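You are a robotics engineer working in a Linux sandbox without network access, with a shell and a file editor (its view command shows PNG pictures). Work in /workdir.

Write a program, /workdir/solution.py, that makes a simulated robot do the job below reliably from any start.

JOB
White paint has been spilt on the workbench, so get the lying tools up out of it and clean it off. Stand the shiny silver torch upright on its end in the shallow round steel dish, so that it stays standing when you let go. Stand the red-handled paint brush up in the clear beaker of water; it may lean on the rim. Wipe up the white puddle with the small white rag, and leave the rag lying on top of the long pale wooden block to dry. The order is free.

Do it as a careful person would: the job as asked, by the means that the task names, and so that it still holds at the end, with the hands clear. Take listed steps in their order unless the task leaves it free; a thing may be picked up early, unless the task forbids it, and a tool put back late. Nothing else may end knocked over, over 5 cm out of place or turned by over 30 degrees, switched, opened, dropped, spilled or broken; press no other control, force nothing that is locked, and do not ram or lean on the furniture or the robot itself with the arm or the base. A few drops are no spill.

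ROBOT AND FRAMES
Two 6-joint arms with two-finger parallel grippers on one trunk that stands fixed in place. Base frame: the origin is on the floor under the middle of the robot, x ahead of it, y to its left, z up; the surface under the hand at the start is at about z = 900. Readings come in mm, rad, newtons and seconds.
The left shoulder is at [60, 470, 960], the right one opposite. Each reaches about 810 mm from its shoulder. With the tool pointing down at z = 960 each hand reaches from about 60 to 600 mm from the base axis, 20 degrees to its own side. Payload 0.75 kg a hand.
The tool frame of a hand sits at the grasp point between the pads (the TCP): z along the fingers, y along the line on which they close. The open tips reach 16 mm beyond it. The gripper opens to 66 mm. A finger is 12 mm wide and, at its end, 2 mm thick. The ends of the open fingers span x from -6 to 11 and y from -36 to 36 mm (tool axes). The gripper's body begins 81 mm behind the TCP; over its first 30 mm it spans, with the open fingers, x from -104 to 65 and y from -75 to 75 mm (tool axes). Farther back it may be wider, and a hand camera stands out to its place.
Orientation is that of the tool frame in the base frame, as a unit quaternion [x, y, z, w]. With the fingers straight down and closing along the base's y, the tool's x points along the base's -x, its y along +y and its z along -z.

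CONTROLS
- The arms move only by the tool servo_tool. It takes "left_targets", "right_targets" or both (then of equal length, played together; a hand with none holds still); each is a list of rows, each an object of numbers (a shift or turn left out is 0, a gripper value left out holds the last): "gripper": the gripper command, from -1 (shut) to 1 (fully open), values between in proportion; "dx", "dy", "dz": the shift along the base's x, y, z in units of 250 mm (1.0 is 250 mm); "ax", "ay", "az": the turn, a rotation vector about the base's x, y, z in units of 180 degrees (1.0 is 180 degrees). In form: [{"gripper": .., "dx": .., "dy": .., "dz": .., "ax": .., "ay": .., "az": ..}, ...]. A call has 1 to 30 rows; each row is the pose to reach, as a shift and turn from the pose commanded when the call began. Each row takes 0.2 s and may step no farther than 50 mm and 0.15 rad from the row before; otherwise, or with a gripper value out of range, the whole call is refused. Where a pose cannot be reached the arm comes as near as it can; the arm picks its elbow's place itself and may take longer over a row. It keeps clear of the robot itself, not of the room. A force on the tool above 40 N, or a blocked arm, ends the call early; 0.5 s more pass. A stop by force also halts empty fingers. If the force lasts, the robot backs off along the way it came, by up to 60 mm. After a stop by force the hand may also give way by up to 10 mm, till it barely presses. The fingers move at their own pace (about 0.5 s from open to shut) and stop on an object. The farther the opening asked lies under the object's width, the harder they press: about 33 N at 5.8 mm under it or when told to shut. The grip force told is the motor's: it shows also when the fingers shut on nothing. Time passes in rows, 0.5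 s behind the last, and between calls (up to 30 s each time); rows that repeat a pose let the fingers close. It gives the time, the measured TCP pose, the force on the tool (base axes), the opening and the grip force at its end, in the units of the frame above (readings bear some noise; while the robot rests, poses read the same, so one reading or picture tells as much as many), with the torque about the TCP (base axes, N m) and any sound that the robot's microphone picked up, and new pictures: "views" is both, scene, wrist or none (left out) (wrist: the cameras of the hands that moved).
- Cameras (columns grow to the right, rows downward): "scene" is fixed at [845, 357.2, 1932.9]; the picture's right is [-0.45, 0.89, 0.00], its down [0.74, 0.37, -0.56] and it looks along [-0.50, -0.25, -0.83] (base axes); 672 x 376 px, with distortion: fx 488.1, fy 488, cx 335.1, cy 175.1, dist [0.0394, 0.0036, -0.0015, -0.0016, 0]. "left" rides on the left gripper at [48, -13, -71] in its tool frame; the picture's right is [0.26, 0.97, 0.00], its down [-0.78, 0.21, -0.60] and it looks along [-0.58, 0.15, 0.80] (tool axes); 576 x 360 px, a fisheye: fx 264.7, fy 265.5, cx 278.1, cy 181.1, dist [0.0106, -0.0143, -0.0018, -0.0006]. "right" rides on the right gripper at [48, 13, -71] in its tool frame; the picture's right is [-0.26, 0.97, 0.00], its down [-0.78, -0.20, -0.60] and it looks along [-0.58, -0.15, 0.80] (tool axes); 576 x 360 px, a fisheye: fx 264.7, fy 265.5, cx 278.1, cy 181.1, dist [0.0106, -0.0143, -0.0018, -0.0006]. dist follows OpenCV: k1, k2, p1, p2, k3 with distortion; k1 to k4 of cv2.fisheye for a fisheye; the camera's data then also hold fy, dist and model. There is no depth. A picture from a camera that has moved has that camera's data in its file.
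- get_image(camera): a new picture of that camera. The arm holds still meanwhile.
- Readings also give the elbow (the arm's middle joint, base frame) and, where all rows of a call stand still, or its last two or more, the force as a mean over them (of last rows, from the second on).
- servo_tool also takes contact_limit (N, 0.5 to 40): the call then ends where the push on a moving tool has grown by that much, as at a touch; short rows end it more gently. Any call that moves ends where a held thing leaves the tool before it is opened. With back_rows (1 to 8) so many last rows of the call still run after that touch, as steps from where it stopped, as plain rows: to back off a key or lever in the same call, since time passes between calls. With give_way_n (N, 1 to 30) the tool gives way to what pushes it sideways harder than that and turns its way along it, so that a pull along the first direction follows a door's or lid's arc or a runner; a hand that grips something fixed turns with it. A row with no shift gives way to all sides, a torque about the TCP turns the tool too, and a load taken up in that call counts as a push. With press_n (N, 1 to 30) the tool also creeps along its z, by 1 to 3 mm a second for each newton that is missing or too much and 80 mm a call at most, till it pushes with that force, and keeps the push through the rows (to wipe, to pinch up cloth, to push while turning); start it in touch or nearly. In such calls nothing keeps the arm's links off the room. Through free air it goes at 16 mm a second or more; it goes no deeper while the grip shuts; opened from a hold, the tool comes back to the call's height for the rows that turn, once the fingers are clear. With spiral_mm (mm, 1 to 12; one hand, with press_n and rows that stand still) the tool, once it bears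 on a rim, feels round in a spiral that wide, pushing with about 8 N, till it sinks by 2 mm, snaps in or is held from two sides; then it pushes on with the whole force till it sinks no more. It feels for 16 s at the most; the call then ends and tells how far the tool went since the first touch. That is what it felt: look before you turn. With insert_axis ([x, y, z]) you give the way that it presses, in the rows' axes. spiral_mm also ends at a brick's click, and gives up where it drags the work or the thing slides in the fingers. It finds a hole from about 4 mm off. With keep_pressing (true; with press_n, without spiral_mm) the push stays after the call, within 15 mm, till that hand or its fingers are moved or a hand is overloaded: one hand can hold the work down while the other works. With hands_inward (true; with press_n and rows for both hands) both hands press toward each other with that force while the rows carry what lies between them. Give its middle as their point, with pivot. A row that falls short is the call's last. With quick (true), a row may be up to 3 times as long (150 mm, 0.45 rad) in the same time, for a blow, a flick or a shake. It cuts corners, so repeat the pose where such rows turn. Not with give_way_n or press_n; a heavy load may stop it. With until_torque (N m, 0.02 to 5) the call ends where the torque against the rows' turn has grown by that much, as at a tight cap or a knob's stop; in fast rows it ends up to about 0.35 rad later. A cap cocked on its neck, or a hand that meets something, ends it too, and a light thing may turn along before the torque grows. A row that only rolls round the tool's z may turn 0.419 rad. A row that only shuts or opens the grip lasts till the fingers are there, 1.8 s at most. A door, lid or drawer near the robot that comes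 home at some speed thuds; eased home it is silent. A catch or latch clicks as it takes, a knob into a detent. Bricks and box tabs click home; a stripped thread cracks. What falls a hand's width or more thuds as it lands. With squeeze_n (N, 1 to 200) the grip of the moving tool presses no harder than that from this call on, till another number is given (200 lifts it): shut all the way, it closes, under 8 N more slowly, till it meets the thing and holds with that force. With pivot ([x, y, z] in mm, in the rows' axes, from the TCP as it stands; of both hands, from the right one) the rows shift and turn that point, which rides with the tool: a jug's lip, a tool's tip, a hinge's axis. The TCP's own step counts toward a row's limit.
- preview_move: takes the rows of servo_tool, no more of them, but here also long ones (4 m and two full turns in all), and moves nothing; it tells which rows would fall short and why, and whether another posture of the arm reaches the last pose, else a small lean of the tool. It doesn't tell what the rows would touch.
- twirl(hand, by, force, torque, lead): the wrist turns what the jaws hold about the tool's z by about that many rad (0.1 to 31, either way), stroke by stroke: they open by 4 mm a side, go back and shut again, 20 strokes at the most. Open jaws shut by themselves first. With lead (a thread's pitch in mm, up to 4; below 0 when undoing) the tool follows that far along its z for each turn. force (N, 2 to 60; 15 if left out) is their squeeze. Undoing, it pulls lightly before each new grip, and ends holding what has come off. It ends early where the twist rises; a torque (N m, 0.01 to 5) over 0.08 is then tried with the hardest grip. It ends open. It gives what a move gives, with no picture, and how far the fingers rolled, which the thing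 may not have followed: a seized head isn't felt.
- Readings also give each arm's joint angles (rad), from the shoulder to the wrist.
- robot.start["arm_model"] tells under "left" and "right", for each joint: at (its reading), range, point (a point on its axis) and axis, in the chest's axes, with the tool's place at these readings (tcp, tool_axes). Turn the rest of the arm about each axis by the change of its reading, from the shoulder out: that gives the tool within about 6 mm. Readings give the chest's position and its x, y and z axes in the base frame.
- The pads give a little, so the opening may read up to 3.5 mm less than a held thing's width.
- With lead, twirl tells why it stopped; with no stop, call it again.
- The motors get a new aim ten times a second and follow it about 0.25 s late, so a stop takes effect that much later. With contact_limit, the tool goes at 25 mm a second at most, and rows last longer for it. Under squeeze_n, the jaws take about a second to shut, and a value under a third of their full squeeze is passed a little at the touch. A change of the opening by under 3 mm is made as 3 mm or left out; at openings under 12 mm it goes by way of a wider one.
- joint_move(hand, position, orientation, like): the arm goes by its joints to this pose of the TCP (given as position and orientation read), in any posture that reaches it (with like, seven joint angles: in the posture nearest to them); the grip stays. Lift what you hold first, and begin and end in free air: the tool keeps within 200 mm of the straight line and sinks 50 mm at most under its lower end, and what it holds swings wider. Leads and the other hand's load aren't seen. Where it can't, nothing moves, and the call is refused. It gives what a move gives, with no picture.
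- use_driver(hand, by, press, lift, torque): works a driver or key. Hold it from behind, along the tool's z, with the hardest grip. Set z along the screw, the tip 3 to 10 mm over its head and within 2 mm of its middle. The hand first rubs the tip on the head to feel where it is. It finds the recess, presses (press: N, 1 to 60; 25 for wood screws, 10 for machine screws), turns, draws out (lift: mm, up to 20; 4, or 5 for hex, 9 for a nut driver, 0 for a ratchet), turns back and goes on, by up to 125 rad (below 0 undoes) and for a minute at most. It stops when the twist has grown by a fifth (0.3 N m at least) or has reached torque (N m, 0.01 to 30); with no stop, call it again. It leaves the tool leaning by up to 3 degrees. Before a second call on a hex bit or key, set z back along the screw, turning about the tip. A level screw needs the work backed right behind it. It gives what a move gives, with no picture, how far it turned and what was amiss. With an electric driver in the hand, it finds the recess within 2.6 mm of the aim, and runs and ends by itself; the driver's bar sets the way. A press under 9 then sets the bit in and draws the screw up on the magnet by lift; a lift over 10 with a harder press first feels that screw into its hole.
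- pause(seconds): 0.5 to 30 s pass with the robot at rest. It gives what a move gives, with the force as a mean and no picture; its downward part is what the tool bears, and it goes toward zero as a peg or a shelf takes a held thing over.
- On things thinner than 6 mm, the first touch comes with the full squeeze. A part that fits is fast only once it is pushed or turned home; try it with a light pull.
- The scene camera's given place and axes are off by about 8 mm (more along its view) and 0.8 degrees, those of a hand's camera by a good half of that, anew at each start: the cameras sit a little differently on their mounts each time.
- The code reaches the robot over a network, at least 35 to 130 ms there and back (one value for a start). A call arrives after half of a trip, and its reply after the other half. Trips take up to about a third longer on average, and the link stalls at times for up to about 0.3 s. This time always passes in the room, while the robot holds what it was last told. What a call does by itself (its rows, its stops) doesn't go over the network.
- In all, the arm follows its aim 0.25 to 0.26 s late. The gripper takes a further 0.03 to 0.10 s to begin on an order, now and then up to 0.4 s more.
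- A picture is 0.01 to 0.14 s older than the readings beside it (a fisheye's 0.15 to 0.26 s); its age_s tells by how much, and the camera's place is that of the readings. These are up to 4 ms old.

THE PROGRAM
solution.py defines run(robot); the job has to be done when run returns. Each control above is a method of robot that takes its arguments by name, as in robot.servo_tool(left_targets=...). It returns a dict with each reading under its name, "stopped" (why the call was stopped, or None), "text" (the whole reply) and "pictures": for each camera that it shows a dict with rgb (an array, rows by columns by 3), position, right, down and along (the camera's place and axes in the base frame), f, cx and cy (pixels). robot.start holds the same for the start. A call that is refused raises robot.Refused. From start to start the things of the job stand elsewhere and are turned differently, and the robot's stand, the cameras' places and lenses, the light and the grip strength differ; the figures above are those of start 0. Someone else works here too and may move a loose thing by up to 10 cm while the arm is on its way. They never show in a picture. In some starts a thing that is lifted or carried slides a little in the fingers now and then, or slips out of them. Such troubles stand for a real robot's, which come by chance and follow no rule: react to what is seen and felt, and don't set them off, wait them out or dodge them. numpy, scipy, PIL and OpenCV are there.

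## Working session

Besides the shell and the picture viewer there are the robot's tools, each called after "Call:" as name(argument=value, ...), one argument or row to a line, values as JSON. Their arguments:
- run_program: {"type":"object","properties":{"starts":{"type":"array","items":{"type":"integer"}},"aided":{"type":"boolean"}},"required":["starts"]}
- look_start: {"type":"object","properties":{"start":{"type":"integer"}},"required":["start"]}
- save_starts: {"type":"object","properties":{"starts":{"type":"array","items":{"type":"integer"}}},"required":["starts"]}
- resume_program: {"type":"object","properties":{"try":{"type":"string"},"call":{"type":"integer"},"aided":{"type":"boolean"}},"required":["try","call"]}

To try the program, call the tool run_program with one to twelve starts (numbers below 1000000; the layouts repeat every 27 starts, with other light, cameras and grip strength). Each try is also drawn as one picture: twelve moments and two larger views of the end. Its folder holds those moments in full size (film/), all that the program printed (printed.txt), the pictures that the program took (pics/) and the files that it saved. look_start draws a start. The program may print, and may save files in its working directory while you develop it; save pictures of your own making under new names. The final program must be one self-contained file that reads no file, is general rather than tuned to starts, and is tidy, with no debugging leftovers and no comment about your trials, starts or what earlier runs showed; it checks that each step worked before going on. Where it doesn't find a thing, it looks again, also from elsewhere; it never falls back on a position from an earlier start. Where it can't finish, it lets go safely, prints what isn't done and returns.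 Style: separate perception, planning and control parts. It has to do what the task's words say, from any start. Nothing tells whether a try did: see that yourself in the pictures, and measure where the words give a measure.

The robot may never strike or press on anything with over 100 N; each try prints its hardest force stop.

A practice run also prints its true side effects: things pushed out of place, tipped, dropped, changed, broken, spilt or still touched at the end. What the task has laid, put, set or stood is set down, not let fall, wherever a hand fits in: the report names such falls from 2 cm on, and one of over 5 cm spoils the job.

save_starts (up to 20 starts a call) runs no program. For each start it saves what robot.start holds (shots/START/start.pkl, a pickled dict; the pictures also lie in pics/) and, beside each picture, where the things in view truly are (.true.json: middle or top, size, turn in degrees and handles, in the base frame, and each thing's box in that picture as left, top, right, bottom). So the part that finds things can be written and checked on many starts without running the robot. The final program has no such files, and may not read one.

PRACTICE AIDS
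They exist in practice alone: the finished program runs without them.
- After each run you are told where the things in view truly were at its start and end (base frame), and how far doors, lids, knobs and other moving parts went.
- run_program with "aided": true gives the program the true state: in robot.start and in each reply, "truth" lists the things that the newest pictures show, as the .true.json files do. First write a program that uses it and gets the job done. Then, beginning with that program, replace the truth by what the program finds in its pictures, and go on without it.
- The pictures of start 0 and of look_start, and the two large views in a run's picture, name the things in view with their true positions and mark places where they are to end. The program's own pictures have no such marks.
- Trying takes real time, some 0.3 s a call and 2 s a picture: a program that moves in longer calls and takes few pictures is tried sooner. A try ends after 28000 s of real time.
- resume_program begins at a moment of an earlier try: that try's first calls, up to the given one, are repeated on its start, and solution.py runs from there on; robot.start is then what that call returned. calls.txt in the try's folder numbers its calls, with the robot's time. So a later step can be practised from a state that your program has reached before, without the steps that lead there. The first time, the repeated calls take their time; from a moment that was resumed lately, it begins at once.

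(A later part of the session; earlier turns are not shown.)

```bash
cd /workdir && cat dev/src/27_eyes.py && cat dev/devtail.py
```

```text
# ======================================================================================
# Perception: what is where
# ======================================================================================

WORK_AREA = Grid((250, -570), (730, 610), 10.0)
FULL_TURN = 2 * math.pi
# The turn after which a thing looks the same again; 0 for a round one.
PERIODS = {"torch": FULL_TURN, "brush": FULL_TURN, "block": math.pi, "rag": math.pi, "dish": 0, "beaker": 0, "puddle": 0}
LEAST_MATCH = {"torch": 0.45, "brush": 0.5, "block": 0.48, "rag": 0.45, "dish": 0.33, "beaker": 0.28, "puddle": 0.55}
FIRST_SIGHT_MARGIN = 0.08
LEAST_HELD_MATCH = {"torch": 0.19, "brush": 0.36}
# How far from its axis the fingers can hold a thing.
MOST_OFF_AXIS = {"torch": 11.0, "brush": 20.0}
LEAST_TOPPLED_MATCH = 0.42
LEAST_STANDING_MATCH = {"torch": 0.17, "brush": 0.42}
FARTHEST_MOVE = 130.0


def level_moves(step, turn):
    return np.array([(step, 0, 0, 0, 0, 0), (0, step, 0, 0, 0, 0), (0, 0, 0, 0, 0, turn)], float)


def find_resting(name, shape, views, area, resting, avoid=()):
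    """The pose and the match of a thing that rests in a given posture within an area."""
    places = area.at_height(resting.p[2])
    tint = sum(Clues.of(view).at(shape.patches[0][0], view.project(places), 2.0) for view in views)
    for point in avoid:
        tint[length((places - point)[..., :2]) < 75] = -1
    places = places[tint >= min(0.4 * bool(PERIODS[name]), tint.max())]
    turns = range(max(1, round(PERIODS[name] / 0.15)))
    tries = np.array([(x / area.step, y / area.step, turn) for x, y, _ in places for turn in turns])
    moves = level_moves(area.step, 0.15 * bool(PERIODS[name]))
    return shape.fit(views, resting, moves, tries)


def find_toppled(views, dish):
    """The pose and the match of the torch near its dish, be it flat on the bench or propped on the rim."""
    shape, area = SHAPES["toppled torch"], Grid.around(dish.p, 120, 10.0)
    pose, _ = max((find_resting("torch", shape, views, area, resting) for resting in [RESTING["torch"], *TORCH_PROPPED]),
                  key=lambda found: found[1])
    moves = np.vstack([level_moves(4, 0.05), (*4 * UP, 0, 0, 0), (0, 0, 0, *0.05 * pose.R[:, 1])])
    return shape.fit(views, pose, moves, lattice(1, 1, 1, 2, 2), coarse=3.0)


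def find_held(name, view, tool, hold):
    """The pose in the tool frame, and the match, of a thing that may have slid or swung in the fingers."""
    x, y, z = tool.R.T
    thing = tool @ hold
    # Seen from so close behind, the torch shows little of a slide along its length.
    shape, slide = (SHAPES["held torch"], 2) if name == "torch" else (SHAPES[name], 4)
    shifts = [(*shift, 0, 0, 0) for shift in (slide * thing.R[:, 0], 3 * z, 2 * y)]
    turns = [(*np.cross(turn, thing.p - tool.p), *turn) for turn in (0.05 * y, 0.02 * z, 0.02 * x)]
    pose, match = shape.fit([view.unmasked()], thing, np.array(shifts + turns), lattice(6, 3, 1, 10, 0, 0),
                            coarse=2.0, reluctance=0.007)
    return tool.inverse() @ pose, match


def find_standing(name, views, vessel):
    """The pose and the match of the torch standing in the dish, or of the brush leaning in the beaker."""
    if name == "torch":
        upright = Pose(on_bench(vessel.p, DISH_FLOOR + TORCH_LENGTH / 2), FOOT_DOWN)
        return SHAPES["standing torch"].fit(views, upright, level_moves(4, 0)[:2], lattice(11, 11), coarse=3.0)
    upright = Pose(on_bench(vessel.p, BRUSH_LENGTH / 2 - 4), FOOT_DOWN)
    moves = np.diag((8, 8, 4, 0.14, 0.14, 0.4)) + np.array(
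        [(0,) * 6] * 3 + [(0, -8, 0, 0, 0, 0), (8, 0, 0, 0, 0, 0), (0,) * 6])
    return SHAPES["brush"].fit(views, upright, moves, lattice(1, 1, 0, 4, 4, 4))


class Paint:
    """Where thick paint lies around a point. A thin film can glare in one view, so all views must agree."""

    REACH, STEP = 70.0, 1.5

    def __init__(self, views, centre):
        points = Grid.around(centre, self.REACH, self.STEP).at_height(BENCH)
        near = length(points - on_bench(centre)) < self.REACH
        seen, bare = np.zeros((2, *near.shape), bool)
        for view in views:
            shade, free = view.sample([view.colour.min(axis=2), view.free], points)
            free = near & (free > 0.99)
            white = max(np.max(blurred(shade * free, 1.5)), 2.2)
            seen |= free
            bare |= free & (shade < 1 + 0.55 * (white - 1))
        thick = grown(grown(seen & ~bare, -1), 1)
        self.in_sight = seen[near].mean() > 0.75
        self.area = thick.sum() * self.STEP ** 2
        self.deepest = points.reshape(-1, 3)[np.argmax(blurred(thick.astype(np.float32), 7) * thick)]


class Eyes:
    """Takes pictures and keeps what is known of the bench: its map, and where the things are."""

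    def __init__(self, link, hands):
        self.link, self.hands = link, hands
        self.map = self.scene_camera = self.first_views = None
        self.shapes = dict(SHAPES)
        self.learned_at, self.things, self.first_seen = {}, {}, {}
        self.handled, self.placed = set(), set()

    def look(self, *cameras):
        """New views with their cameras' true poses. One from a hand also improves that arm's calibration."""
        self.link.rest()
        return [self._view(camera) for camera in cameras]

    def _view(self, camera):
        view, own = View(self.link.picture(camera)), self.hands.get(camera)
        if own is not None:
            view.mount_on(own.side, own.q, own.read)
            view.hide_fingers(own.read, own.gap)
            view.carry_to(own.arm.carrier(own.q))
        elif self.scene_camera is not None:
            view.carry_to(self.scene_camera)
        for hand in self.hands.values():
            view.hide_balls(moved_balls(hand.pose, hand.load) if hand is own else hand.balls() + (0, 0, 0, 8))
        view.balance()
        if own is not None and self.map is not None and self.map.register(view):
            self._learn(view)
        return view

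    def _learn(self, view):
        if np.abs(view.q - self.learned_at.get(view.side, math.inf)).max() > 0.02:
            self.hands[view.side].arm.learn(view.q, view.carrier)
            self.learned_at[view.side] = view.q

    def take_stock(self, scene, hand_views):
        """Finds all things anew in views of the whole bench, and notes which ones are in their places.

        Returns False if the views do not fit together.
        """
        views = [scene] + hand_views
        if self.map is None:
            bench_map = BenchMap(views)
            if not bench_map.sound:
                return False
            self.map, self.scene_camera, self.first_views = bench_map, scene.carrier, views
            for view in hand_views:
                self._learn(view)
        for name, goal in GOALS.items():
            if not (name in self.placed and self.check_placed(name, views)):
                if not (self.confirm(goal, views) or self.search(goal, views)):
                    self.things.pop(goal, None)
                if not (self.check_placed(name, views) or self._search_toppled(name, views) or self.search(name, views)):
                    self.things.pop(name, None)
        if "puddle" not in self.things:
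            self.search("puddle", views, avoid=[pose.p for pose in self.things.values()])
        for view in self.first_views:
            view.clues = None
        return True

    def _search_toppled(self, name, views):
        """Tells whether the thing is the torch, and has toppled onto the rim of its dish."""
        if name != "torch" or name not in self.handled or "dish" not in self.things:
            return False
        pose, match = find_toppled(views, self.things["dish"])
        toppled = match >= LEAST_TOPPLED_MATCH and pose.p[2] > RESTING[name].p[2] + 10
        self.shapes[name] = SHAPES["toppled torch" if toppled else name]
        if toppled:
            self.things[name] = pose
        return toppled

    def search(self, name, views, area=WORK_AREA, resting=None, avoid=()):
        """Seeks a resting thing, passing over look-alikes that were there from the start. Tells whether it was found."""
        shape, look_alikes = self.shapes[name], list(avoid)
        for _ in range(4):
            pose, match = find_resting(name, shape, views, area, resting or RESTING[name], look_alikes)
            if match < LEAST_MATCH[name] + FIRST_SIGHT_MARGIN * (name not in self.first_seen):
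                break
            if (pose.distance_to(self.first_seen.setdefault(name, pose)) < 50
                    or match > shape.match(self.first_views, pose.p[None], pose.R[None], 2.0)[0] + 0.15):
                self.things[name] = pose
                return True
            look_alikes.append(pose.p)
        return False

    def confirm(self, name, views):
        """Tells whether a resting thing is still about where it was, and refines its pose."""
        known = self.things.get(name)
        if known is None:
            return False
        resting = Pose(known.p * UP, rot_z(-known.yaw) @ known.R)
        pose, match = find_resting(name, self.shapes[name], views, Grid.around(known.p, 10, 10.0), resting)
        if PERIODS[name] == math.pi and pose.angle_to(known) > math.pi / 2:
            pose = pose @ Pose((0, 0, 0), rot_z(math.pi))
        if match < LEAST_MATCH[name] or pose.distance_to(known) > 14 or pose.angle_to(known) > 0.25:
            return False
        self.things[name] = pose
        return True

    def confirm_close(self, name, view):
        """Like `confirm`, from so close that an end may be out of sight: the place along its length is kept."""
        known = self.things[name]
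        moves = np.array([(*3 * known.R[:, 1], 0, 0, 0), (0, 0, 0, 0, 0, 0.04)])
        pose, match = self.shapes[name].fit([view], known, moves, lattice(3, 3), coarse=3.0)
        if match < 0.8 * LEAST_MATCH[name]:
            return False
        self.things[name] = pose
        return True

    def follow(self, name, views):
        """Brings up to date the pose of a resting thing that someone may have moved. Tells whether it was found."""
        return self.confirm(name, views) or self.search(name, views, Grid.around(self.things[name].p, FARTHEST_MOVE, 10.0))

    def has_room(self, name, pose):
        """Tells whether the torch or the brush could be laid at a pose.

        The bench has to be bare there, and all the way from where the thing first lay, so that no edge lies between.
        """
        first, reach = self.first_seen[name], np.abs(THING_BALLS[name][:, 0]).max() + 25
        needed = np.vstack([pose.apply(spots(np.linspace(-reach, reach, 25), range(-36, 37, 9))),
                            np.linspace(first.p, pose.p, 40)])
        own_place = (np.abs(first.inverse().apply(needed)[:, :2]) < (reach + 10, 40)).all(axis=1)
        return (own_place | self.map.bare(needed)).all()

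    def check_hold(self, hand, view):
        """Measures how the torch or the brush now sits in the fingers. Tells whether it was seen there."""
        hold, match = find_held(hand.held, view, hand.pose, hand.first_hold)
        seen = match >= LEAST_HELD_MATCH[hand.held] and length(hold.inverse().p[1:]) < MOST_OFF_AXIS[hand.held]
        if seen:
            hand.hold = hold
        return seen

    def check_placed(self, name, views):
        """Tells whether the torch stands in the dish, the brush in the beaker, or the rag lies on the block."""
        self.placed.discard(name)
        goal = self.things.get(GOALS[name])
        if goal is None or name not in self.handled:
            return False
        if name == "rag":
            if (self.search(name, views, Grid.around(goal.p, 50, 10.0), RAG_ON_BLOCK)
                    and (np.abs(goal.inverse().apply(self.things[name].p)[:2]) < (45, 18)).all()):
                self.placed.add(name)
        else:
            pose, match = find_standing(name, views, goal)
            if match >= LEAST_STANDING_MATCH[name]:
                self.things[name] = pose
                self.placed.add(name)
        return name in self.placed

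    def note_gripped(self, name):
        self.handled.add(name)
        self.shapes[name] = SHAPES["used rag" if name == "rag" else name]


# ---- development only ----
import pickle, traceback, time
np.set_printoptions(precision=1, suppress=True, linewidth=200)
NAMES = {'torch': 'torch', 'steel parts dish': 'dish', 'paint brush': 'brush', 'water beaker': 'beaker', 'white rag': 'rag', 'maple offcut': 'block'}
class DEV:
    lines = []; log = []; job = None; truth = {}
    @staticmethod
    def take(reply):
        t = reply.get('truth')
        if isinstance(t, dict): t = t.get('things', [])
        for th in t or []:
            if th['name'] in NAMES: DEV.truth[NAMES[th['name']]] = th
    @staticmethod
    def note(text):
        DEV.lines.append('%d t%.0f %s' % (len(DEV.log), DEV.job.link.readings['clock'], text))
        DEV.log[-1][3].setdefault('notes', []).append(text)
    @staticmethod
    def state(hand, goal=None):
        o = ' %s' % hand.side[0]
        if goal is not None: o += ' err%s%s' % (hand.pose.p - goal.p, np.degrees(turn_vector(hand.pose.R @ goal.R.T)))
        return o + ' F%s g%.1f/%.1f' % (hand._reading('wrist_force').round().astype(int), hand.gap, hand.squeeze)
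    @staticmethod
    def versus(name, P):
        th = DEV.truth.get(name); o = ' at%s y%.0f t%.0f' % (P.p.round().astype(int), math.degrees(P.yaw), math.degrees(math.asin(np.clip(-P.R[2, 0], -1, 1))))
        return o if th is None else o + ' d%s ty%s tt%s' % ((P.p - th['centre']).round().astype(int), th.get('yaw'), th.get('tilt'))
def wrap(owner, name, after):
    old = owner[name] if isinstance(owner, dict) else getattr(owner, name)
    def new(*a, **k):
        r = old(*a, **k); after(r, *a, **k); return r
    owner.__setitem__(name, new) if isinstance(owner, dict) else setattr(owner, name, new)
def logged_call(r, self, control, **k):
    DEV.log.append((control, k, r, {})); DEV.take(r)
    if r.get('stopped') and 'as much as was asked' not in r['stopped']: DEV.note('STOP ' + r['stopped'][:110])
    if 'sound' in r and r['sound']: DEV.note('SOUND %s' % str(r['sound'])[:80])
wrap(Link, 'call', logged_call)
def logged_view(v, self, camera):
    DEV.log[-1][3].update(pose=(v.pose.p, v.pose.R), inliers=getattr(v, 'inliers', None), unknowns={s: h.arm.unknowns for s, h in self.hands.items()},
                          holds={s: (h.held, h.hold.p, h.hold.R) for s, h in self.hands.items() if h.held}, things={n: (P.p, P.R) for n, P in self.things.items()})
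    if hasattr(v, 'offset') and (v.inliers < 45 or np.abs(v.offset[:3]).max() > 5): DEV.note('reg %s %s%s n%d' % (camera, v.offset[:3].round().astype(int), np.degrees(v.offset[3:]), v.inliers))
wrap(Eyes, '_view', logged_view)
def logged_init(r, self, robot): DEV.job = self; DEV.log.append(('start', {}, robot.start, {})); DEV.take(robot.start)
wrap(Job, '__init__', logged_init)
wrap(globals(), 'find_resting', lambda r, name, shape, views, area, resting, avoid=(): DEV.note('rest %s n%d l%.0f m%.2f%s' % (name, len(area.xy), resting.p[2] - RESTING[name].p[2], r[1], DEV.versus(name, r[0]))))
wrap(globals(), 'find_standing', lambda r, name, views, vessel: DEV.note('stand %s m%.2f%s' % (name, r[1], DEV.versus(name, r[0]))))
wrap(globals(), 'find_held', lambda r, name, view, tool, hold: DEV.note('held %s m%.2f ch%s%s%s' % (name, r[1], r[0].p - hold.p, np.degrees(hold.offset_to(r[0])[3:]), DEV.versus(name, tool @ r[0]))))
wrap(globals(), 'plan_grasp', lambda r, planner, name, thing, sequels: r[1] is not None and DEV.note('plan %s %s cost%.1f along%.0f tilt%.2f' % (name, planner.side, r[0], r[1].hold.inverse().p[0], math.asin(r[1].hold.R[2, 0]))))
wrap(Hand, 'touch_down', lambda r, self, goal, *a, **k: DEV.note('touch %s%s' % (r, DEV.state(self, goal))))
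wrap(Hand, 'grip', lambda r, self, gap=0, squeeze=0: DEV.note('grip %s z%.1f%s' % (gap, self.pose.p[2] - tip_depth(self.pose), DEV.state(self))))
wrap(Paint, '__init__', lambda r, self, views, centre: DEV.note('paint %.0f at%s%s' % (self.area, self.deepest[:2].round().astype(int), DEV.state(DEV.job.hands['left']))))
def print(*a):
    __import__('builtins').print(*a); DEV.note('PRINT ' + ' '.join(map(str, a)))
_run = run
def run(robot):
    t0 = time.process_time()
    try: _run(robot)
    except ZeroDivisionError: pass
    except Exception: print(traceback.format_exc())
    finally:
        DEV.note('END cpu %.0f mem %d' % (time.process_time() - t0, __import__('resource').getrusage(0).ru_maxrss // 1024))
        pickle.dump(DEV.log, open('log.pkl', 'wb')); open('notes.txt', 'w').write('\n'.join(DEV.lines) + '\n')
wrap(Eyes, 'confirm_close', lambda r, self, name, view: DEV.note('close %s %s%s' % (name, r, DEV.versus(name, self.things[name]))))
```

```bash
cd /workdir && cat dev/src/20_views.py dev/src/25_shapes.py
```

```text
# ======================================================================================
# Perception: pictures, and where their cameras truly were
# ======================================================================================

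class Grid:
    """A raster over the bench, with rows along x and columns along y."""

    def __init__(self, low, high, step):
        self.low, self.step = np.array(low[:2], float), step
        axes = [np.arange(a, b, step) for a, b in zip(low[:2], high[:2])]
        self.xy = np.stack(np.meshgrid(*axes, indexing="ij"), axis=-1)

    @classmethod
    def around(cls, point, reach, step):
        return cls(point[:2] - reach, point[:2] + reach + step / 2, step)

    def at_height(self, z):
        return np.dstack([self.xy, np.full(self.xy.shape[:2], z)])

    def place(self, index):
        return self.low + np.asarray(index) * self.step


def blurred(image, sigma):
    return cv2.GaussianBlur(image, (0, 0), sigma)


def grown(mask, pixels):
    """The mask grown by so many pixels; shrunk if the number is negative."""
    disc = cv2.getStructuringElement(cv2.MORPH_ELLIPSE, (2 * abs(pixels) + 1,) * 2)
    return (cv2.dilate if pixels > 0 else cv2.erode)(mask.astype(np.uint8), disc) > 0


class View:
    """A picture with its camera. `free` marks the pixels that the robot does not cover."""

    def __init__(self, picture):
        self.rgb = self.colour = np.asarray(picture["rgb"], np.float32)
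        u, _, v = np.linalg.svd(np.array([picture["right"], picture["down"], picture["along"]], float).T)
        self.pose = Pose(picture["position"], u @ v)
        self.focal = np.array([picture["f"], picture.get("fy", picture["f"])])
        self.centre = np.array([picture["cx"], picture["cy"]])
        self.dist = np.array(picture["dist"], float)
        self.fisheye = picture.get("model") == "fisheye"
        rows, columns = np.indices(self.rgb.shape[:2])
        self.lit = np.hypot(columns - self.centre[0], rows - self.centre[1]) < 1.07 * self.focal[0]
        self.free = self.lit.copy()
        self.carrier, self.mount = self.pose, Pose((0, 0, 0))
        self.side = self.q = self.clues = None

    def mount_on(self, side, q, read):
        """Notes that the camera rides on a hand with these joint angles and this read pose."""
        self.side, self.q, self.carrier, self.mount = side, q, read, read.inverse() @ self.pose

    def carry_to(self, carrier):
        self.carrier, self.pose = carrier, carrier @ self.mount

    def directions(self, points):
        """The points in the camera's own axes."""
        return (np.asarray(points, float) - self.pose.p) @ self.pose.R

    def project(self, points):
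        x, y, z = np.moveaxis(self.directions(points), -1, 0)
        k = self.dist
        if self.fisheye:
            radius = np.hypot(x, y) + 1e-9
            angle = np.minimum(np.arctan2(radius, z), 1.5)
            a2 = angle * angle
            scale = angle * (1 + a2 * (k[0] + a2 * (k[1] + a2 * (k[2] + a2 * k[3])))) / radius
            u, v = x * scale, y * scale
        else:
            x, y = np.clip(x / np.maximum(z, 1), -2, 2), np.clip(y / np.maximum(z, 1), -2, 2)
            r2 = x * x + y * y
            scale = 1 + r2 * (k[0] + r2 * (k[1] + r2 * k[4]))
            u = x * scale + 2 * k[2] * x * y + k[3] * (r2 + 2 * x * x)
            v = y * scale + 2 * k[3] * x * y + k[2] * (r2 + 2 * y * y)
        return np.stack([u, v], axis=-1) * self.focal + self.centre

    def sample(self, images, points):
        """The values of each image at a 2-D array of points; zero outside the picture."""
        pixels = self.project(points).astype(np.float32)
        return [cv2.remap(np.asarray(image, np.float32), pixels, None, cv2.INTER_LINEAR) for image in images]

    def pixel_size(self, points):
        """How much of a level surface one pixel spans at these points."""
        offset = np.asarray(points) - self.pose.p
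        distance = length(offset)
        return distance / self.focal[0] * np.sqrt(distance / np.maximum(np.abs(offset[..., 2]), 1))

    def hide(self, corners):
        """Marks what the convex body with these corners covers."""
        corners = corners[self.directions(corners)[:, 2] > 5]
        if len(corners) > 2:
            covered = np.zeros(self.free.shape, np.uint8)
            cv2.fillConvexPoly(covered, cv2.convexHull(self.project(corners).round().astype(np.int32)), 1)
            self.free &= covered == 0

    def hide_balls(self, balls):
        shell = np.array([v for v in itertools.product((-1, 0, 1), repeat=3) if any(v)], float)
        for ball in balls:
            self.hide(ball[:3] + ball[3] * shell / length(shell)[:, None])

    def hide_fingers(self, read, gap):
        for side, sections in itertools.product((-1, 1), FINGER_SECTIONS):
            self.hide(read.apply([(x, side * (gap / 2 + y), z) for z, xs, ys in sections for x in xs for y in ys]))

    def unmasked(self):
        """The same view with nothing hidden, for what lies between the fingers."""
        view = copy.copy(self)
        view.free, view.clues = self.lit, None
        return view

    def balance(self):
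        """Scales the colours so that the bare bench is (1, 1, 1)."""
        colour, free = self.sample([blurred(self.rgb, 1.0), self.free], Grid((360, -560), (680, 560), 4).at_height(BENCH))
        colour = colour[free > 0.99] if (free > 0.99).sum() > 100 else self.rgb[self.free]
        gray = colour.mean(axis=1)
        self.colour = self.rgb / np.median(colour[gray <= 1.8 * np.percentile(gray, 25)], axis=0).clip(5)


def robust_fit(residuals, start, spread, scales):
    """Fits parameters to 2-D residuals that hold outliers; a prior of width `spread` draws them to zero."""
    x = np.array(start, float)
    for scale in np.repeat(scales, 3):
        r = residuals(x)
        slope = np.stack([(residuals(x + step) - r) * 1e3 for step in np.diag(spread * 1e-3)], axis=-1)
        weight = 1 / (1 + (r * r).sum(axis=1) / scale ** 2)
        normal = np.einsum("n,nai,naj->ij", weight, slope, slope) + np.eye(len(x))
        x -= spread * np.linalg.solve(normal, np.einsum("n,nai,na->i", weight, slope, r) + x / spread)
    return x


def bench_hits(camera, directions):
    """Where rays, given in the camera's own axes, meet the bench top."""
    rays = directions @ camera.R.T
    return (camera.p + rays * (BENCH - camera.p[2]) / rays[:, 2:])[:, :2]


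def on_bench(xy, height=0.0):
    xy = np.asarray(xy)[..., :2]
    return np.concatenate([xy, np.full((*xy.shape[:-1], 1), BENCH + height)], axis=-1)


class BenchMap:
    """The mottling of the bench top from above. Matching it tells where a camera truly is.

    It is built from several views at once, which are corrected against each other on the way.
    It is `sound` if each of them could be tied to the first.
    """

    GRID = Grid((240, -640), (880, 620), 2.0)
    PATCH = 11
    # Each pass: how far a patch is sought, and the misfits beyond which a match counts less and less.
    PASSES = ((90, (40, 15, 6)), (40, (15, 6, 2)), (12, (3, 1)), (6, (1, 0.7)))

    def __init__(self, views):
        given = [view.carrier for view in views]
        spread = np.concatenate([np.repeat((6.0, 0.06) if view.fisheye else (8.0, 0.014), 3) for view in views])
        heights = np.array([view.pose.p[2] - BENCH for view in views])
        offsets = np.zeros(len(spread))
        for search, scales in self.PASSES:
            textures = [self._texture(view) for view in views]
            ties = []
            for i, j in itertools.combinations(range(len(views)), 2):
                here, there = self._match(textures[i], textures[j], search)
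                ties.append((i, j, views[i].directions(on_bench(here)), views[j].directions(on_bench(there))))

            def residuals(x):
                cameras = [carrier.offset_by(offset) @ view.mount
                           for view, carrier, offset in zip(views, given, x.reshape(-1, 6))]
                # Without this factor, lowering all cameras would pass for a better fit.
                scale = np.sqrt(heights / np.abs([camera.p[2] - BENCH for camera in cameras]))
                return np.vstack([(bench_hits(cameras[i], a) - bench_hits(cameras[j], b)) * scale[i] * scale[j]
                                  for i, j, a, b in ties])

            offsets = robust_fit(residuals, offsets, spread, scales)
            for view, carrier, offset in zip(views, given, offsets.reshape(-1, 6)):
                view.carry_to(carrier.offset_by(offset))
        self.sound = all(len(here) > 20 for i, _, here, _ in ties if i == 0)
        self.total = self.weight = np.zeros(self.GRID.xy.shape[:2], np.float32)
        for view in views:
            self.add(view)

    def add(self, view):
        texture, seen = self._texture(view)
        weight = (seen / np.maximum(view.pixel_size(self.GRID.at_height(BENCH)), 1.0) ** 2).astype(np.float32)
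        self.total, self.weight = self.total + weight * texture, self.weight + weight

    def bare(self, points):
        """Tells for each point whether the bench was seen bare there."""
        cells = np.round((points[:, :2] - self.GRID.low) / self.GRID.step).astype(int)
        return ((cells >= 0) & (cells < self.weight.shape)).all(axis=1) & (
            self.weight[tuple(np.clip(cells, 0, np.array(self.weight.shape) - 1).T)] > 0)

    def register(self, view):
        """Corrects the view's camera. Returns False, and leaves it as it was, if too little matches."""
        known = (self.total / np.maximum(self.weight, 1e-6), self.weight > 0)
        expected, offset = view.carrier, np.zeros(6)
        for search, scales in ((20, (6, 3, 1.5)), self.PASSES[-1]):
            seen, mapped = self._match(self._texture(view), known, search)
            directions = view.directions(on_bench(seen))

            def residuals(x):
                return bench_hits(expected.offset_by(x) @ view.mount, directions) - mapped

            offset = robust_fit(residuals, offset, np.repeat((4.0, 0.025), 3), scales)
            view.carry_to(expected.offset_by(offset))
        view.inliers = int((length(residuals(offset)) < 1.5).sum())
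        view.offset = offset
        if view.inliers < 45:
            view.carry_to(expected)
        return view.inliers >= 45

    def _texture(self, view):
        """The fine light and dark of the bare bench, and where the view shows it."""
        points = self.GRID.at_height(BENCH)
        colour = blurred(view.colour, 0.7)
        gray = colour.mean(axis=2)
        bare = view.free & (gray > 0.35) & (gray < 1.8) & (np.ptp(colour, axis=2) < 0.3 * gray + 0.05)
        shade, seen = view.sample([np.log(gray + 0.08), grown(bare, -2)], points)
        seen = (seen > 0.99) & (length(points - view.pose.p) < 2.4 * (view.pose.p[2] - BENCH))
        mask = seen.astype(np.float32)
        fine, coarse = (blurred(shade * mask, mm / self.GRID.step) / (blurred(mask, mm / self.GRID.step) + 1e-3)
                        for mm in (1.5, 7))
        return np.clip(fine - coarse, -0.08, 0.08) * mask, seen

    def _match(self, first, second, search):
        """Places in the first texture and the places in the second that look the same."""
        (a, a_seen), (b, b_seen) = first, second
        half, reach = self.PATCH, self.PATCH + int(search / self.GRID.step)
        a_share, b_share = (cv2.blur(m.astype(np.float32), (2 * half + 1,) * 2) for m in (a_seen, b_seen))
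        usable = np.argwhere((a_share > 0.75) & (b_share > 0.5))
        inside = ((usable >= half) & (usable < np.array(a.shape) - half)).all(axis=1)
        stride = int(np.clip(math.sqrt(len(usable) / 150), 4, 14))
        pairs = []
        for i, j in usable[inside & (usable % stride == 0).all(axis=1)]:
            top, left = max(i - reach, 0), max(j - reach, 0)
            score = cv2.matchTemplate(b[top:i + reach + 1, left:j + reach + 1],
                                      a[i - half:i + half + 1, j - half:j + half + 1], cv2.TM_CCOEFF_NORMED)
            _, best, _, (x, y) = cv2.minMaxLoc(score)
            if best > 0.5 and 0 < x < score.shape[1] - 1 and 0 < y < score.shape[0] - 1:
                pairs.append((i, j, top + half + y + peak_offset(*score[y - 1:y + 2, x]),
                              left + half + x + peak_offset(*score[y, x - 1:x + 2])))
        pairs = np.reshape(pairs, (-1, 4))
        agree = cv2.findHomography(pairs[:, :2], pairs[:, 2:], cv2.RANSAC, 2.0)[1] if len(pairs) > 8 else None
        pairs = pairs[:0] if agree is None else pairs[agree[:, 0] > 0]
        return self.GRID.place(pairs[:, :2]), self.GRID.place(pairs[:, 2:])


def peak_offset(before, peak, after):
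    return 0.5 * (before - after) / min(before - 2 * peak + after, -1e-6)


# ======================================================================================
# Perception: finding things by their shapes
# ======================================================================================

def ramp(values, low, high):
    return np.clip((values - low) / (high - low), 0, 1)


class Clues:
    """What each pixel of a view tells: the direction of an edge, and how well it fits some tints."""

    def __init__(self, view):
        self.free, self.cache = view.free, {}
        shade = np.log(blurred(view.colour, 0.8) + 0.2)
        red, green, blue = np.moveaxis(shade, -1, 0)
        across, down = (cv2.Sobel(shade, cv2.CV_32F, *order, scale=1 / 8) for order in ((1, 0), (0, 1)))
        xx, xy, yy = ((a * b).mean(axis=2) for a, b in ((across, across), (across, down), (down, down)))
        strongest = cv2.dilate(xx + yy, np.ones((5, 5)))
        pale = ramp(shade.min(axis=2), 0.45, 0.8) * ramp(np.ptp(shade, axis=2), 0.35, 0.2)
        self.layers = {
            "edge": np.dstack([yy - xx, -2 * xy]) / (strongest[..., None] + 0.03 ** 2),
            "pale": pale,
            "cloth": ramp(shade.min(axis=2), 0.4, 0.7) * ramp(red - blue, 0.17, 0.1),
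            "plain": pale * ramp(np.sqrt(strongest), 0.04, 0.015),
            "red": ramp(red - green - np.maximum(green - blue, 0), 0.15, 0.4),
            "wood": ramp(red - blue, 0.15, 0.3) * ramp(red - green, 0.42, 0.3) * ramp(green, 0.45, 0.7),
            "water": ramp(blue - red, 0.03, 0.15) * ramp(blue - red, 0.45, 0.3),
            "free": np.ones_like(red)}

    @classmethod
    def of(cls, view):
        if view.clues is None:
            view.clues = cls(view)
        return view.clues

    def at(self, layer, pixels, blur):
        if (layer, blur) not in self.cache:
            self.cache[layer, blur] = blurred((self.layers[layer].T * self.free.T).T.copy(), blur)
        return cv2.remap(self.cache[layer, blur], pixels.astype(np.float32), None, cv2.INTER_LINEAR)


def ring(x, width, thickness, count, faces=0):
    """Edge points around an oval section. With `faces` (+1 or -1), the body hides those on its far side."""
    angles = np.linspace(0, 2 * math.pi, count, endpoint=False)
    cos, sin, zero = np.cos(angles), np.sin(angles), np.zeros(count)
    return np.column_stack([zero + x, width * cos, thickness * sin, zero, -width * sin, thickness * cos,
                            zero + faces, abs(faces) * cos, abs(faces) * sin])


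def straight(start, end, count):
    """Edge points along a line."""
    points = np.linspace(start, end, count + 2)[1:-1]
    return np.column_stack([points, np.tile(np.subtract(end, start), (count, 1)), np.zeros((count, 3))])


def arc(centre, radius, start, count):
    """Edge points on a level circle, from the angle `start` round the back to minus that angle."""
    angles = np.linspace(start, 2 * math.pi - start, count)
    cos, sin, zero = np.cos(angles), np.sin(angles), np.zeros(count)
    return np.column_stack([centre + radius * np.column_stack([cos, sin, zero]), -sin, cos, np.zeros((count, 4))])


def rectangle(half_x, half_y, z):
    corners = [(-half_x, -half_y, z), (half_x, -half_y, z), (half_x, half_y, z), (-half_x, half_y, z)]
    return np.vstack([straight(corners[i - 1], corners[i], 10 if i % 2 else 4) for i in range(4)])


def spots(xs, ys, z=0.0):
    return np.array([(x, y, z) for x in xs for y in ys], float)


def circle_spots(radius, count):
    """Points around the x axis."""
    return ring(0, radius, radius, count)[:, :3]


class Shape:
    """How a thing looks, in its own frame.

    edges: rows of a point, the edge's direction there, and the side from which it can be seen.
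    sections: rows of (x, half width, half thickness) of a rounded body, whose outline counts as edges.
    stations: the x between which that outline is sampled; every 9 mm if left out.
    patches: (tint, weight, points); a negative weight asks for the tint to be absent.
    """

    def __init__(self, edges=None, sections=None, stations=None, patches=(), edge_weight=1.0):
        self.edges = np.zeros((0, 9)) if edges is None else np.vstack(edges)
        self.sections = np.zeros((0, 2, 3))
        if sections is not None:
            known = np.array(sections, float)
            if stations is None:
                stations = np.linspace(known[0, 0], known[-1, 0], math.ceil(np.ptp(known[:, 0]) / 9) + 1)
            rows = np.column_stack([np.interp(stations, known[:, 0], column) for column in known.T])
            self.sections = np.stack([(rows[:-1] + rows[1:]) / 2, rows[1:]], axis=1)
        self.patches, self.edge_weight = patches, edge_weight * (edges is not None)
        self.total_weight = self.edge_weight + sum(weight for _, weight, _ in patches if weight > 0)

    def _outline(self, eyes):
        """For each camera place: edge points, a second point along each edge, and which ones show."""
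        points, along, faces = np.split(self.edges, 3, axis=1)
        towards = eyes[:, None] - points
        shows = ((towards * faces)[..., 0] >= 0) | ((towards * faces)[..., 1:].sum(axis=-1) >= 0)
        pairs = [np.broadcast_to(np.stack([points, points + along / length(along)[:, None]], axis=1),
                                 (len(eyes), len(points), 2, 3))]
        x, width, thickness = np.moveaxis(self.sections, -1, 0)
        y, z = eyes[:, 1, None, None] / width, eyes[:, 2, None, None] / thickness
        distance = np.hypot(y, z)
        for sign in (-1, 1):
            angle = np.arctan2(z, y) + sign * np.arccos(1 / np.maximum(distance, 1))
            pairs.append(np.stack([x + 0 * angle, width * np.cos(angle), thickness * np.sin(angle)], axis=-1))
            shows = np.hstack([shows, distance[..., 0] > 1.2])
        pairs = np.concatenate(pairs, axis=1)
        return pairs[:, :, 0], pairs[:, :, 1], shows

    def _evidence(self, view, places, axes, blur):
        """What one view shows of the edges and of each patch: how much is found, and how much is in sight."""
        clues, scale = Clues.of(view), view.focal[0] / length(places - view.pose.p)
        blur = 1.4 ** max(0, round(math.log(blur * np.median(scale), 1.4)))
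        evidence = np.zeros((2, len(places), 1 + len(self.patches)))

        def pixels(points):
            return view.project(points @ axes.transpose(0, 2, 1) + places[:, None])

        if self.edge_weight:
            points, beyond, shows = self._outline(((view.pose.p - places)[:, None] @ axes)[:, 0])
            at = pixels(points)
            u, v = np.moveaxis(pixels(beyond) - at, -1, 0)
            # Points on an edge that is seen end-on crowd together, so they count less.
            least = 0.35 * scale[:, None] * length(beyond - points)
            wanted = np.dstack([u * u - v * v, 2 * u * v]) / np.maximum(u * u + v * v, least ** 2)[..., None]
            # Blurring thins an edge out; the factor makes up for that.
            found = (clues.at("edge", at, blur) * wanted).sum(axis=-1) * math.hypot(1, 0.7 * blur)
            evidence[..., 0] = [(values * shows).mean(axis=1) for values in (found, clues.at("free", at, blur))]
        for k, (tint, _, points) in enumerate(self.patches, 1):
            at = pixels(points)
            evidence[..., k] = [clues.at(layer, at, blur).mean(axis=1) for layer in (tint, "free")]
        return evidence

    def match(self, views, places, axes, blur):
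        """How well the shape fits the views in each of many poses, from 0 to 1. `blur` is in mm."""
        weights = np.array([self.edge_weight] + [weight for _, weight, _ in self.patches])
        evidence = np.zeros((2, len(places), len(weights)))
        best_trust, best_sight = np.full((2, len(places), 1), 1e-3)
        for view, start in itertools.product(views, range(0, len(places), 2000)):
            in_sight = Clues.of(view).at("free", view.project(places[None, start:start + 2000]), 30.0)[0] > 0.03
            part = start + np.flatnonzero(in_sight)
            if len(part):
                trust = np.minimum(1, 2.6 / view.pixel_size(places[part]))[:, None] ** 3
                shown = self._evidence(view, places[part], axes[part], blur)
                evidence[:, part] += trust * shown
                sight = np.minimum(1, 5 * shown[1].mean(axis=1))[:, None]
                best_trust[part] = np.maximum(best_trust[part], trust * sight)
                best_sight[part] = np.maximum(best_sight[part], sight)
        found, seen = evidence
        return best_sight * found / np.maximum(seen, 0.6 * best_trust) @ weights / self.total_weight

    def fit(self, views, pose, moves, tries, coarse=4.0, reluctance=0.0):
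        """The best-fitting pose and its match.

        The poses tried first are `pose` moved by `tries` @ `moves`, where a move is a shift and a turn.
        The best few of them are then refined, from a blur of `coarse` mm downward.
        Each step away from `pose` takes `reluctance` off the match.
        """
        def match(steps, blur):
            offsets = steps.reshape(-1, len(moves)) @ moves
            axes = Rotation.from_rotvec(offsets[:, 3:]).as_matrix() @ pose.R
            matches = self.match(views, pose.p + offsets[:, :3], axes, blur)
            return matches.reshape(steps.shape[:-1]) - reluctance * length(steps)

        scores, leads = match(tries, coarse), []
        for _ in range(6):
            leads.append(tries[np.argmax(scores)])
            scores[np.abs(tries - leads[-1]).max(axis=1) < 1.5] = -math.inf
        leads, random = np.array(leads, float), np.random.default_rng(0)
        for stride, share in ((0.6, 1), (0.5, 1), (0.4, 0.5), (0.3, 0.5), (0.2, 0.25), (0.15, 0.25), (0.08, 0.25)):
            around = random.normal(0, stride, (1, 25 * len(moves), len(moves)))
            around[:, 0] = 0
            scores = match(leads[:, None] + around, coarse * share)
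            leads += around[0, scores.argmax(axis=1)]
        best = scores.max(axis=1).argmax()
        return pose.offset_by(leads[best] @ moves), float(scores.max())


def lattice(*reaches):
    """All whole-numbered steps up to these reaches, either way."""
    return np.array(list(itertools.product(*(range(-reach, reach + 1) for reach in reaches))), float)


TORCH_OUTLINE = dict(
    edges=[ring(-78, 14.2, 14.2, 24, -1), *(ring(x, TORCH_HEAD, TORCH_HEAD, 14, 1) for x in (53, 83))],
    sections=[(x, radius, radius) for x, radius in ((-78, 14.7), (27, 14.7), (47, TORCH_HEAD), (83, TORCH_HEAD))])
TORCH_AXIS = spots(range(-72, 80, 12), (0,))
BRUSH_OUTLINE = dict(
    edges=[arc((-97, 0, 0), 13.2, 1.9, 10), arc((-96.5, 0, 6), 4.3, 0.4, 8),
           *(straight((x, -22, 7), (x, 22, 7), 5) for x in (20, 59))],
    sections=[(-99, 13.2, 7), (-85, 15.3, 8.5), (-75, 15.5, 8.5), (-55, 13, 8), (-45, 11.5, 7), (-30, 10.2, 6.5),
              (-20, 11.7, 6.5), (-10, 16.3, 7), (0, 20.3, 7), (15, 24.5, 7), (22, 25.5, 7), (95, 25.5, 7)])
BRUSH_HANDLE = np.vstack([spots(range(-88, -55, 10), (-7, 7)), spots((-45, -30, -15), (0,)), spots((3, 11), (-13, 0, 13))])
AROUND_RAG = np.vstack([spots((-30, 0, 30), (-34, 34)), spots((-60, 60), (-12, 12))])

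SHAPES = {
    "torch": Shape(**TORCH_OUTLINE, patches=[("pale", 1, TORCH_AXIS),
                                             ("pale", -1, spots((-105, -60, -20, 20, 108), (-36, 36)))]),
    # The hand's camera is close to the tail, which then fills much of the picture.
    "held torch": Shape(**TORCH_OUTLINE, stations=np.geomspace(40, 201, 36) - 118),
    # Upright, it mirrors the bench and has no tint of its own.
    "standing torch": Shape(**TORCH_OUTLINE),
    # On the dish, it is hardly paler than what lies around it.
    "toppled torch": Shape(**TORCH_OUTLINE, patches=[("pale", 0.3, TORCH_AXIS)]),
    "brush": Shape(**BRUSH_OUTLINE, patches=[("red", 1, BRUSH_HANDLE), ("pale", 0.4, spots((32, 48), (-15, 0, 15))),
                                             ("red", -1, spots((-125, -80, -35, 45, 80), (-28, 28)))]),
    "block": Shape([rectangle(BLOCK_LENGTH / 2, BLOCK_WIDTH / 2, BLOCK_HEIGHT / 2)],
                   patches=[("wood", 1, spots((-70, -55, 0, 55, 70), (-20, 0, 20), BLOCK_HEIGHT / 2))]),
    "rag": Shape([rectangle(RAG_LENGTH / 2, RAG_WIDTH / 2, 2)],
                 patches=[("pale", 0.5, spots((-43, 43), (-16, 0, 16))), ("plain", 0.8, spots(range(-32, 33, 8), (-8, 0, 8))),
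                          ("pale", -1, AROUND_RAG)]),
    "used rag": Shape([straight((x * 22, y * 21, 2), (x * 44, y * 21, 2), 3) for x in (-1, 1) for y in (-1, 1)]
                      + [straight((x, -20, 2), (x, 20, 2), 4) for x in (-45, 45)], edge_weight=0.5,
                      patches=[("cloth", 1, np.vstack([spots((-36, -26, 26, 36), (-10, 0, 10)), spots((-13, 0, 13), (0,))])),
                               ("cloth", -1, AROUND_RAG)]),
    "dish": Shape([ring(-DISH_HEIGHT, DISH_RADIUS, DISH_RADIUS, 48), ring(-DISH_FLOOR, 63, 63, 16)],
                  patches=[("pale", 0.3, circle_spots(40, 12) - (30, 0, 0))]),
    "beaker": Shape([ring(-BEAKER_HEIGHT, BEAKER_RADIUS, BEAKER_RADIUS, 10), ring(-BEAKER_WATER, 44, 44, 28),
                     ring(0, 39, 39, 28, -1)], [(-BEAKER_WATER, 44, 44), (0, 39, 39)],
                    patches=[("water", 0.4, np.vstack([circle_spots(22, 6) - (z, 0, 0) for z in (10, 55)]))]),
    "puddle": Shape(patches=[("pale", 1, circle_spots(28, 16)), ("plain", 0.5, circle_spots(16, 8)),
                             ("pale", -2, circle_spots(55, 16))]),
}
```

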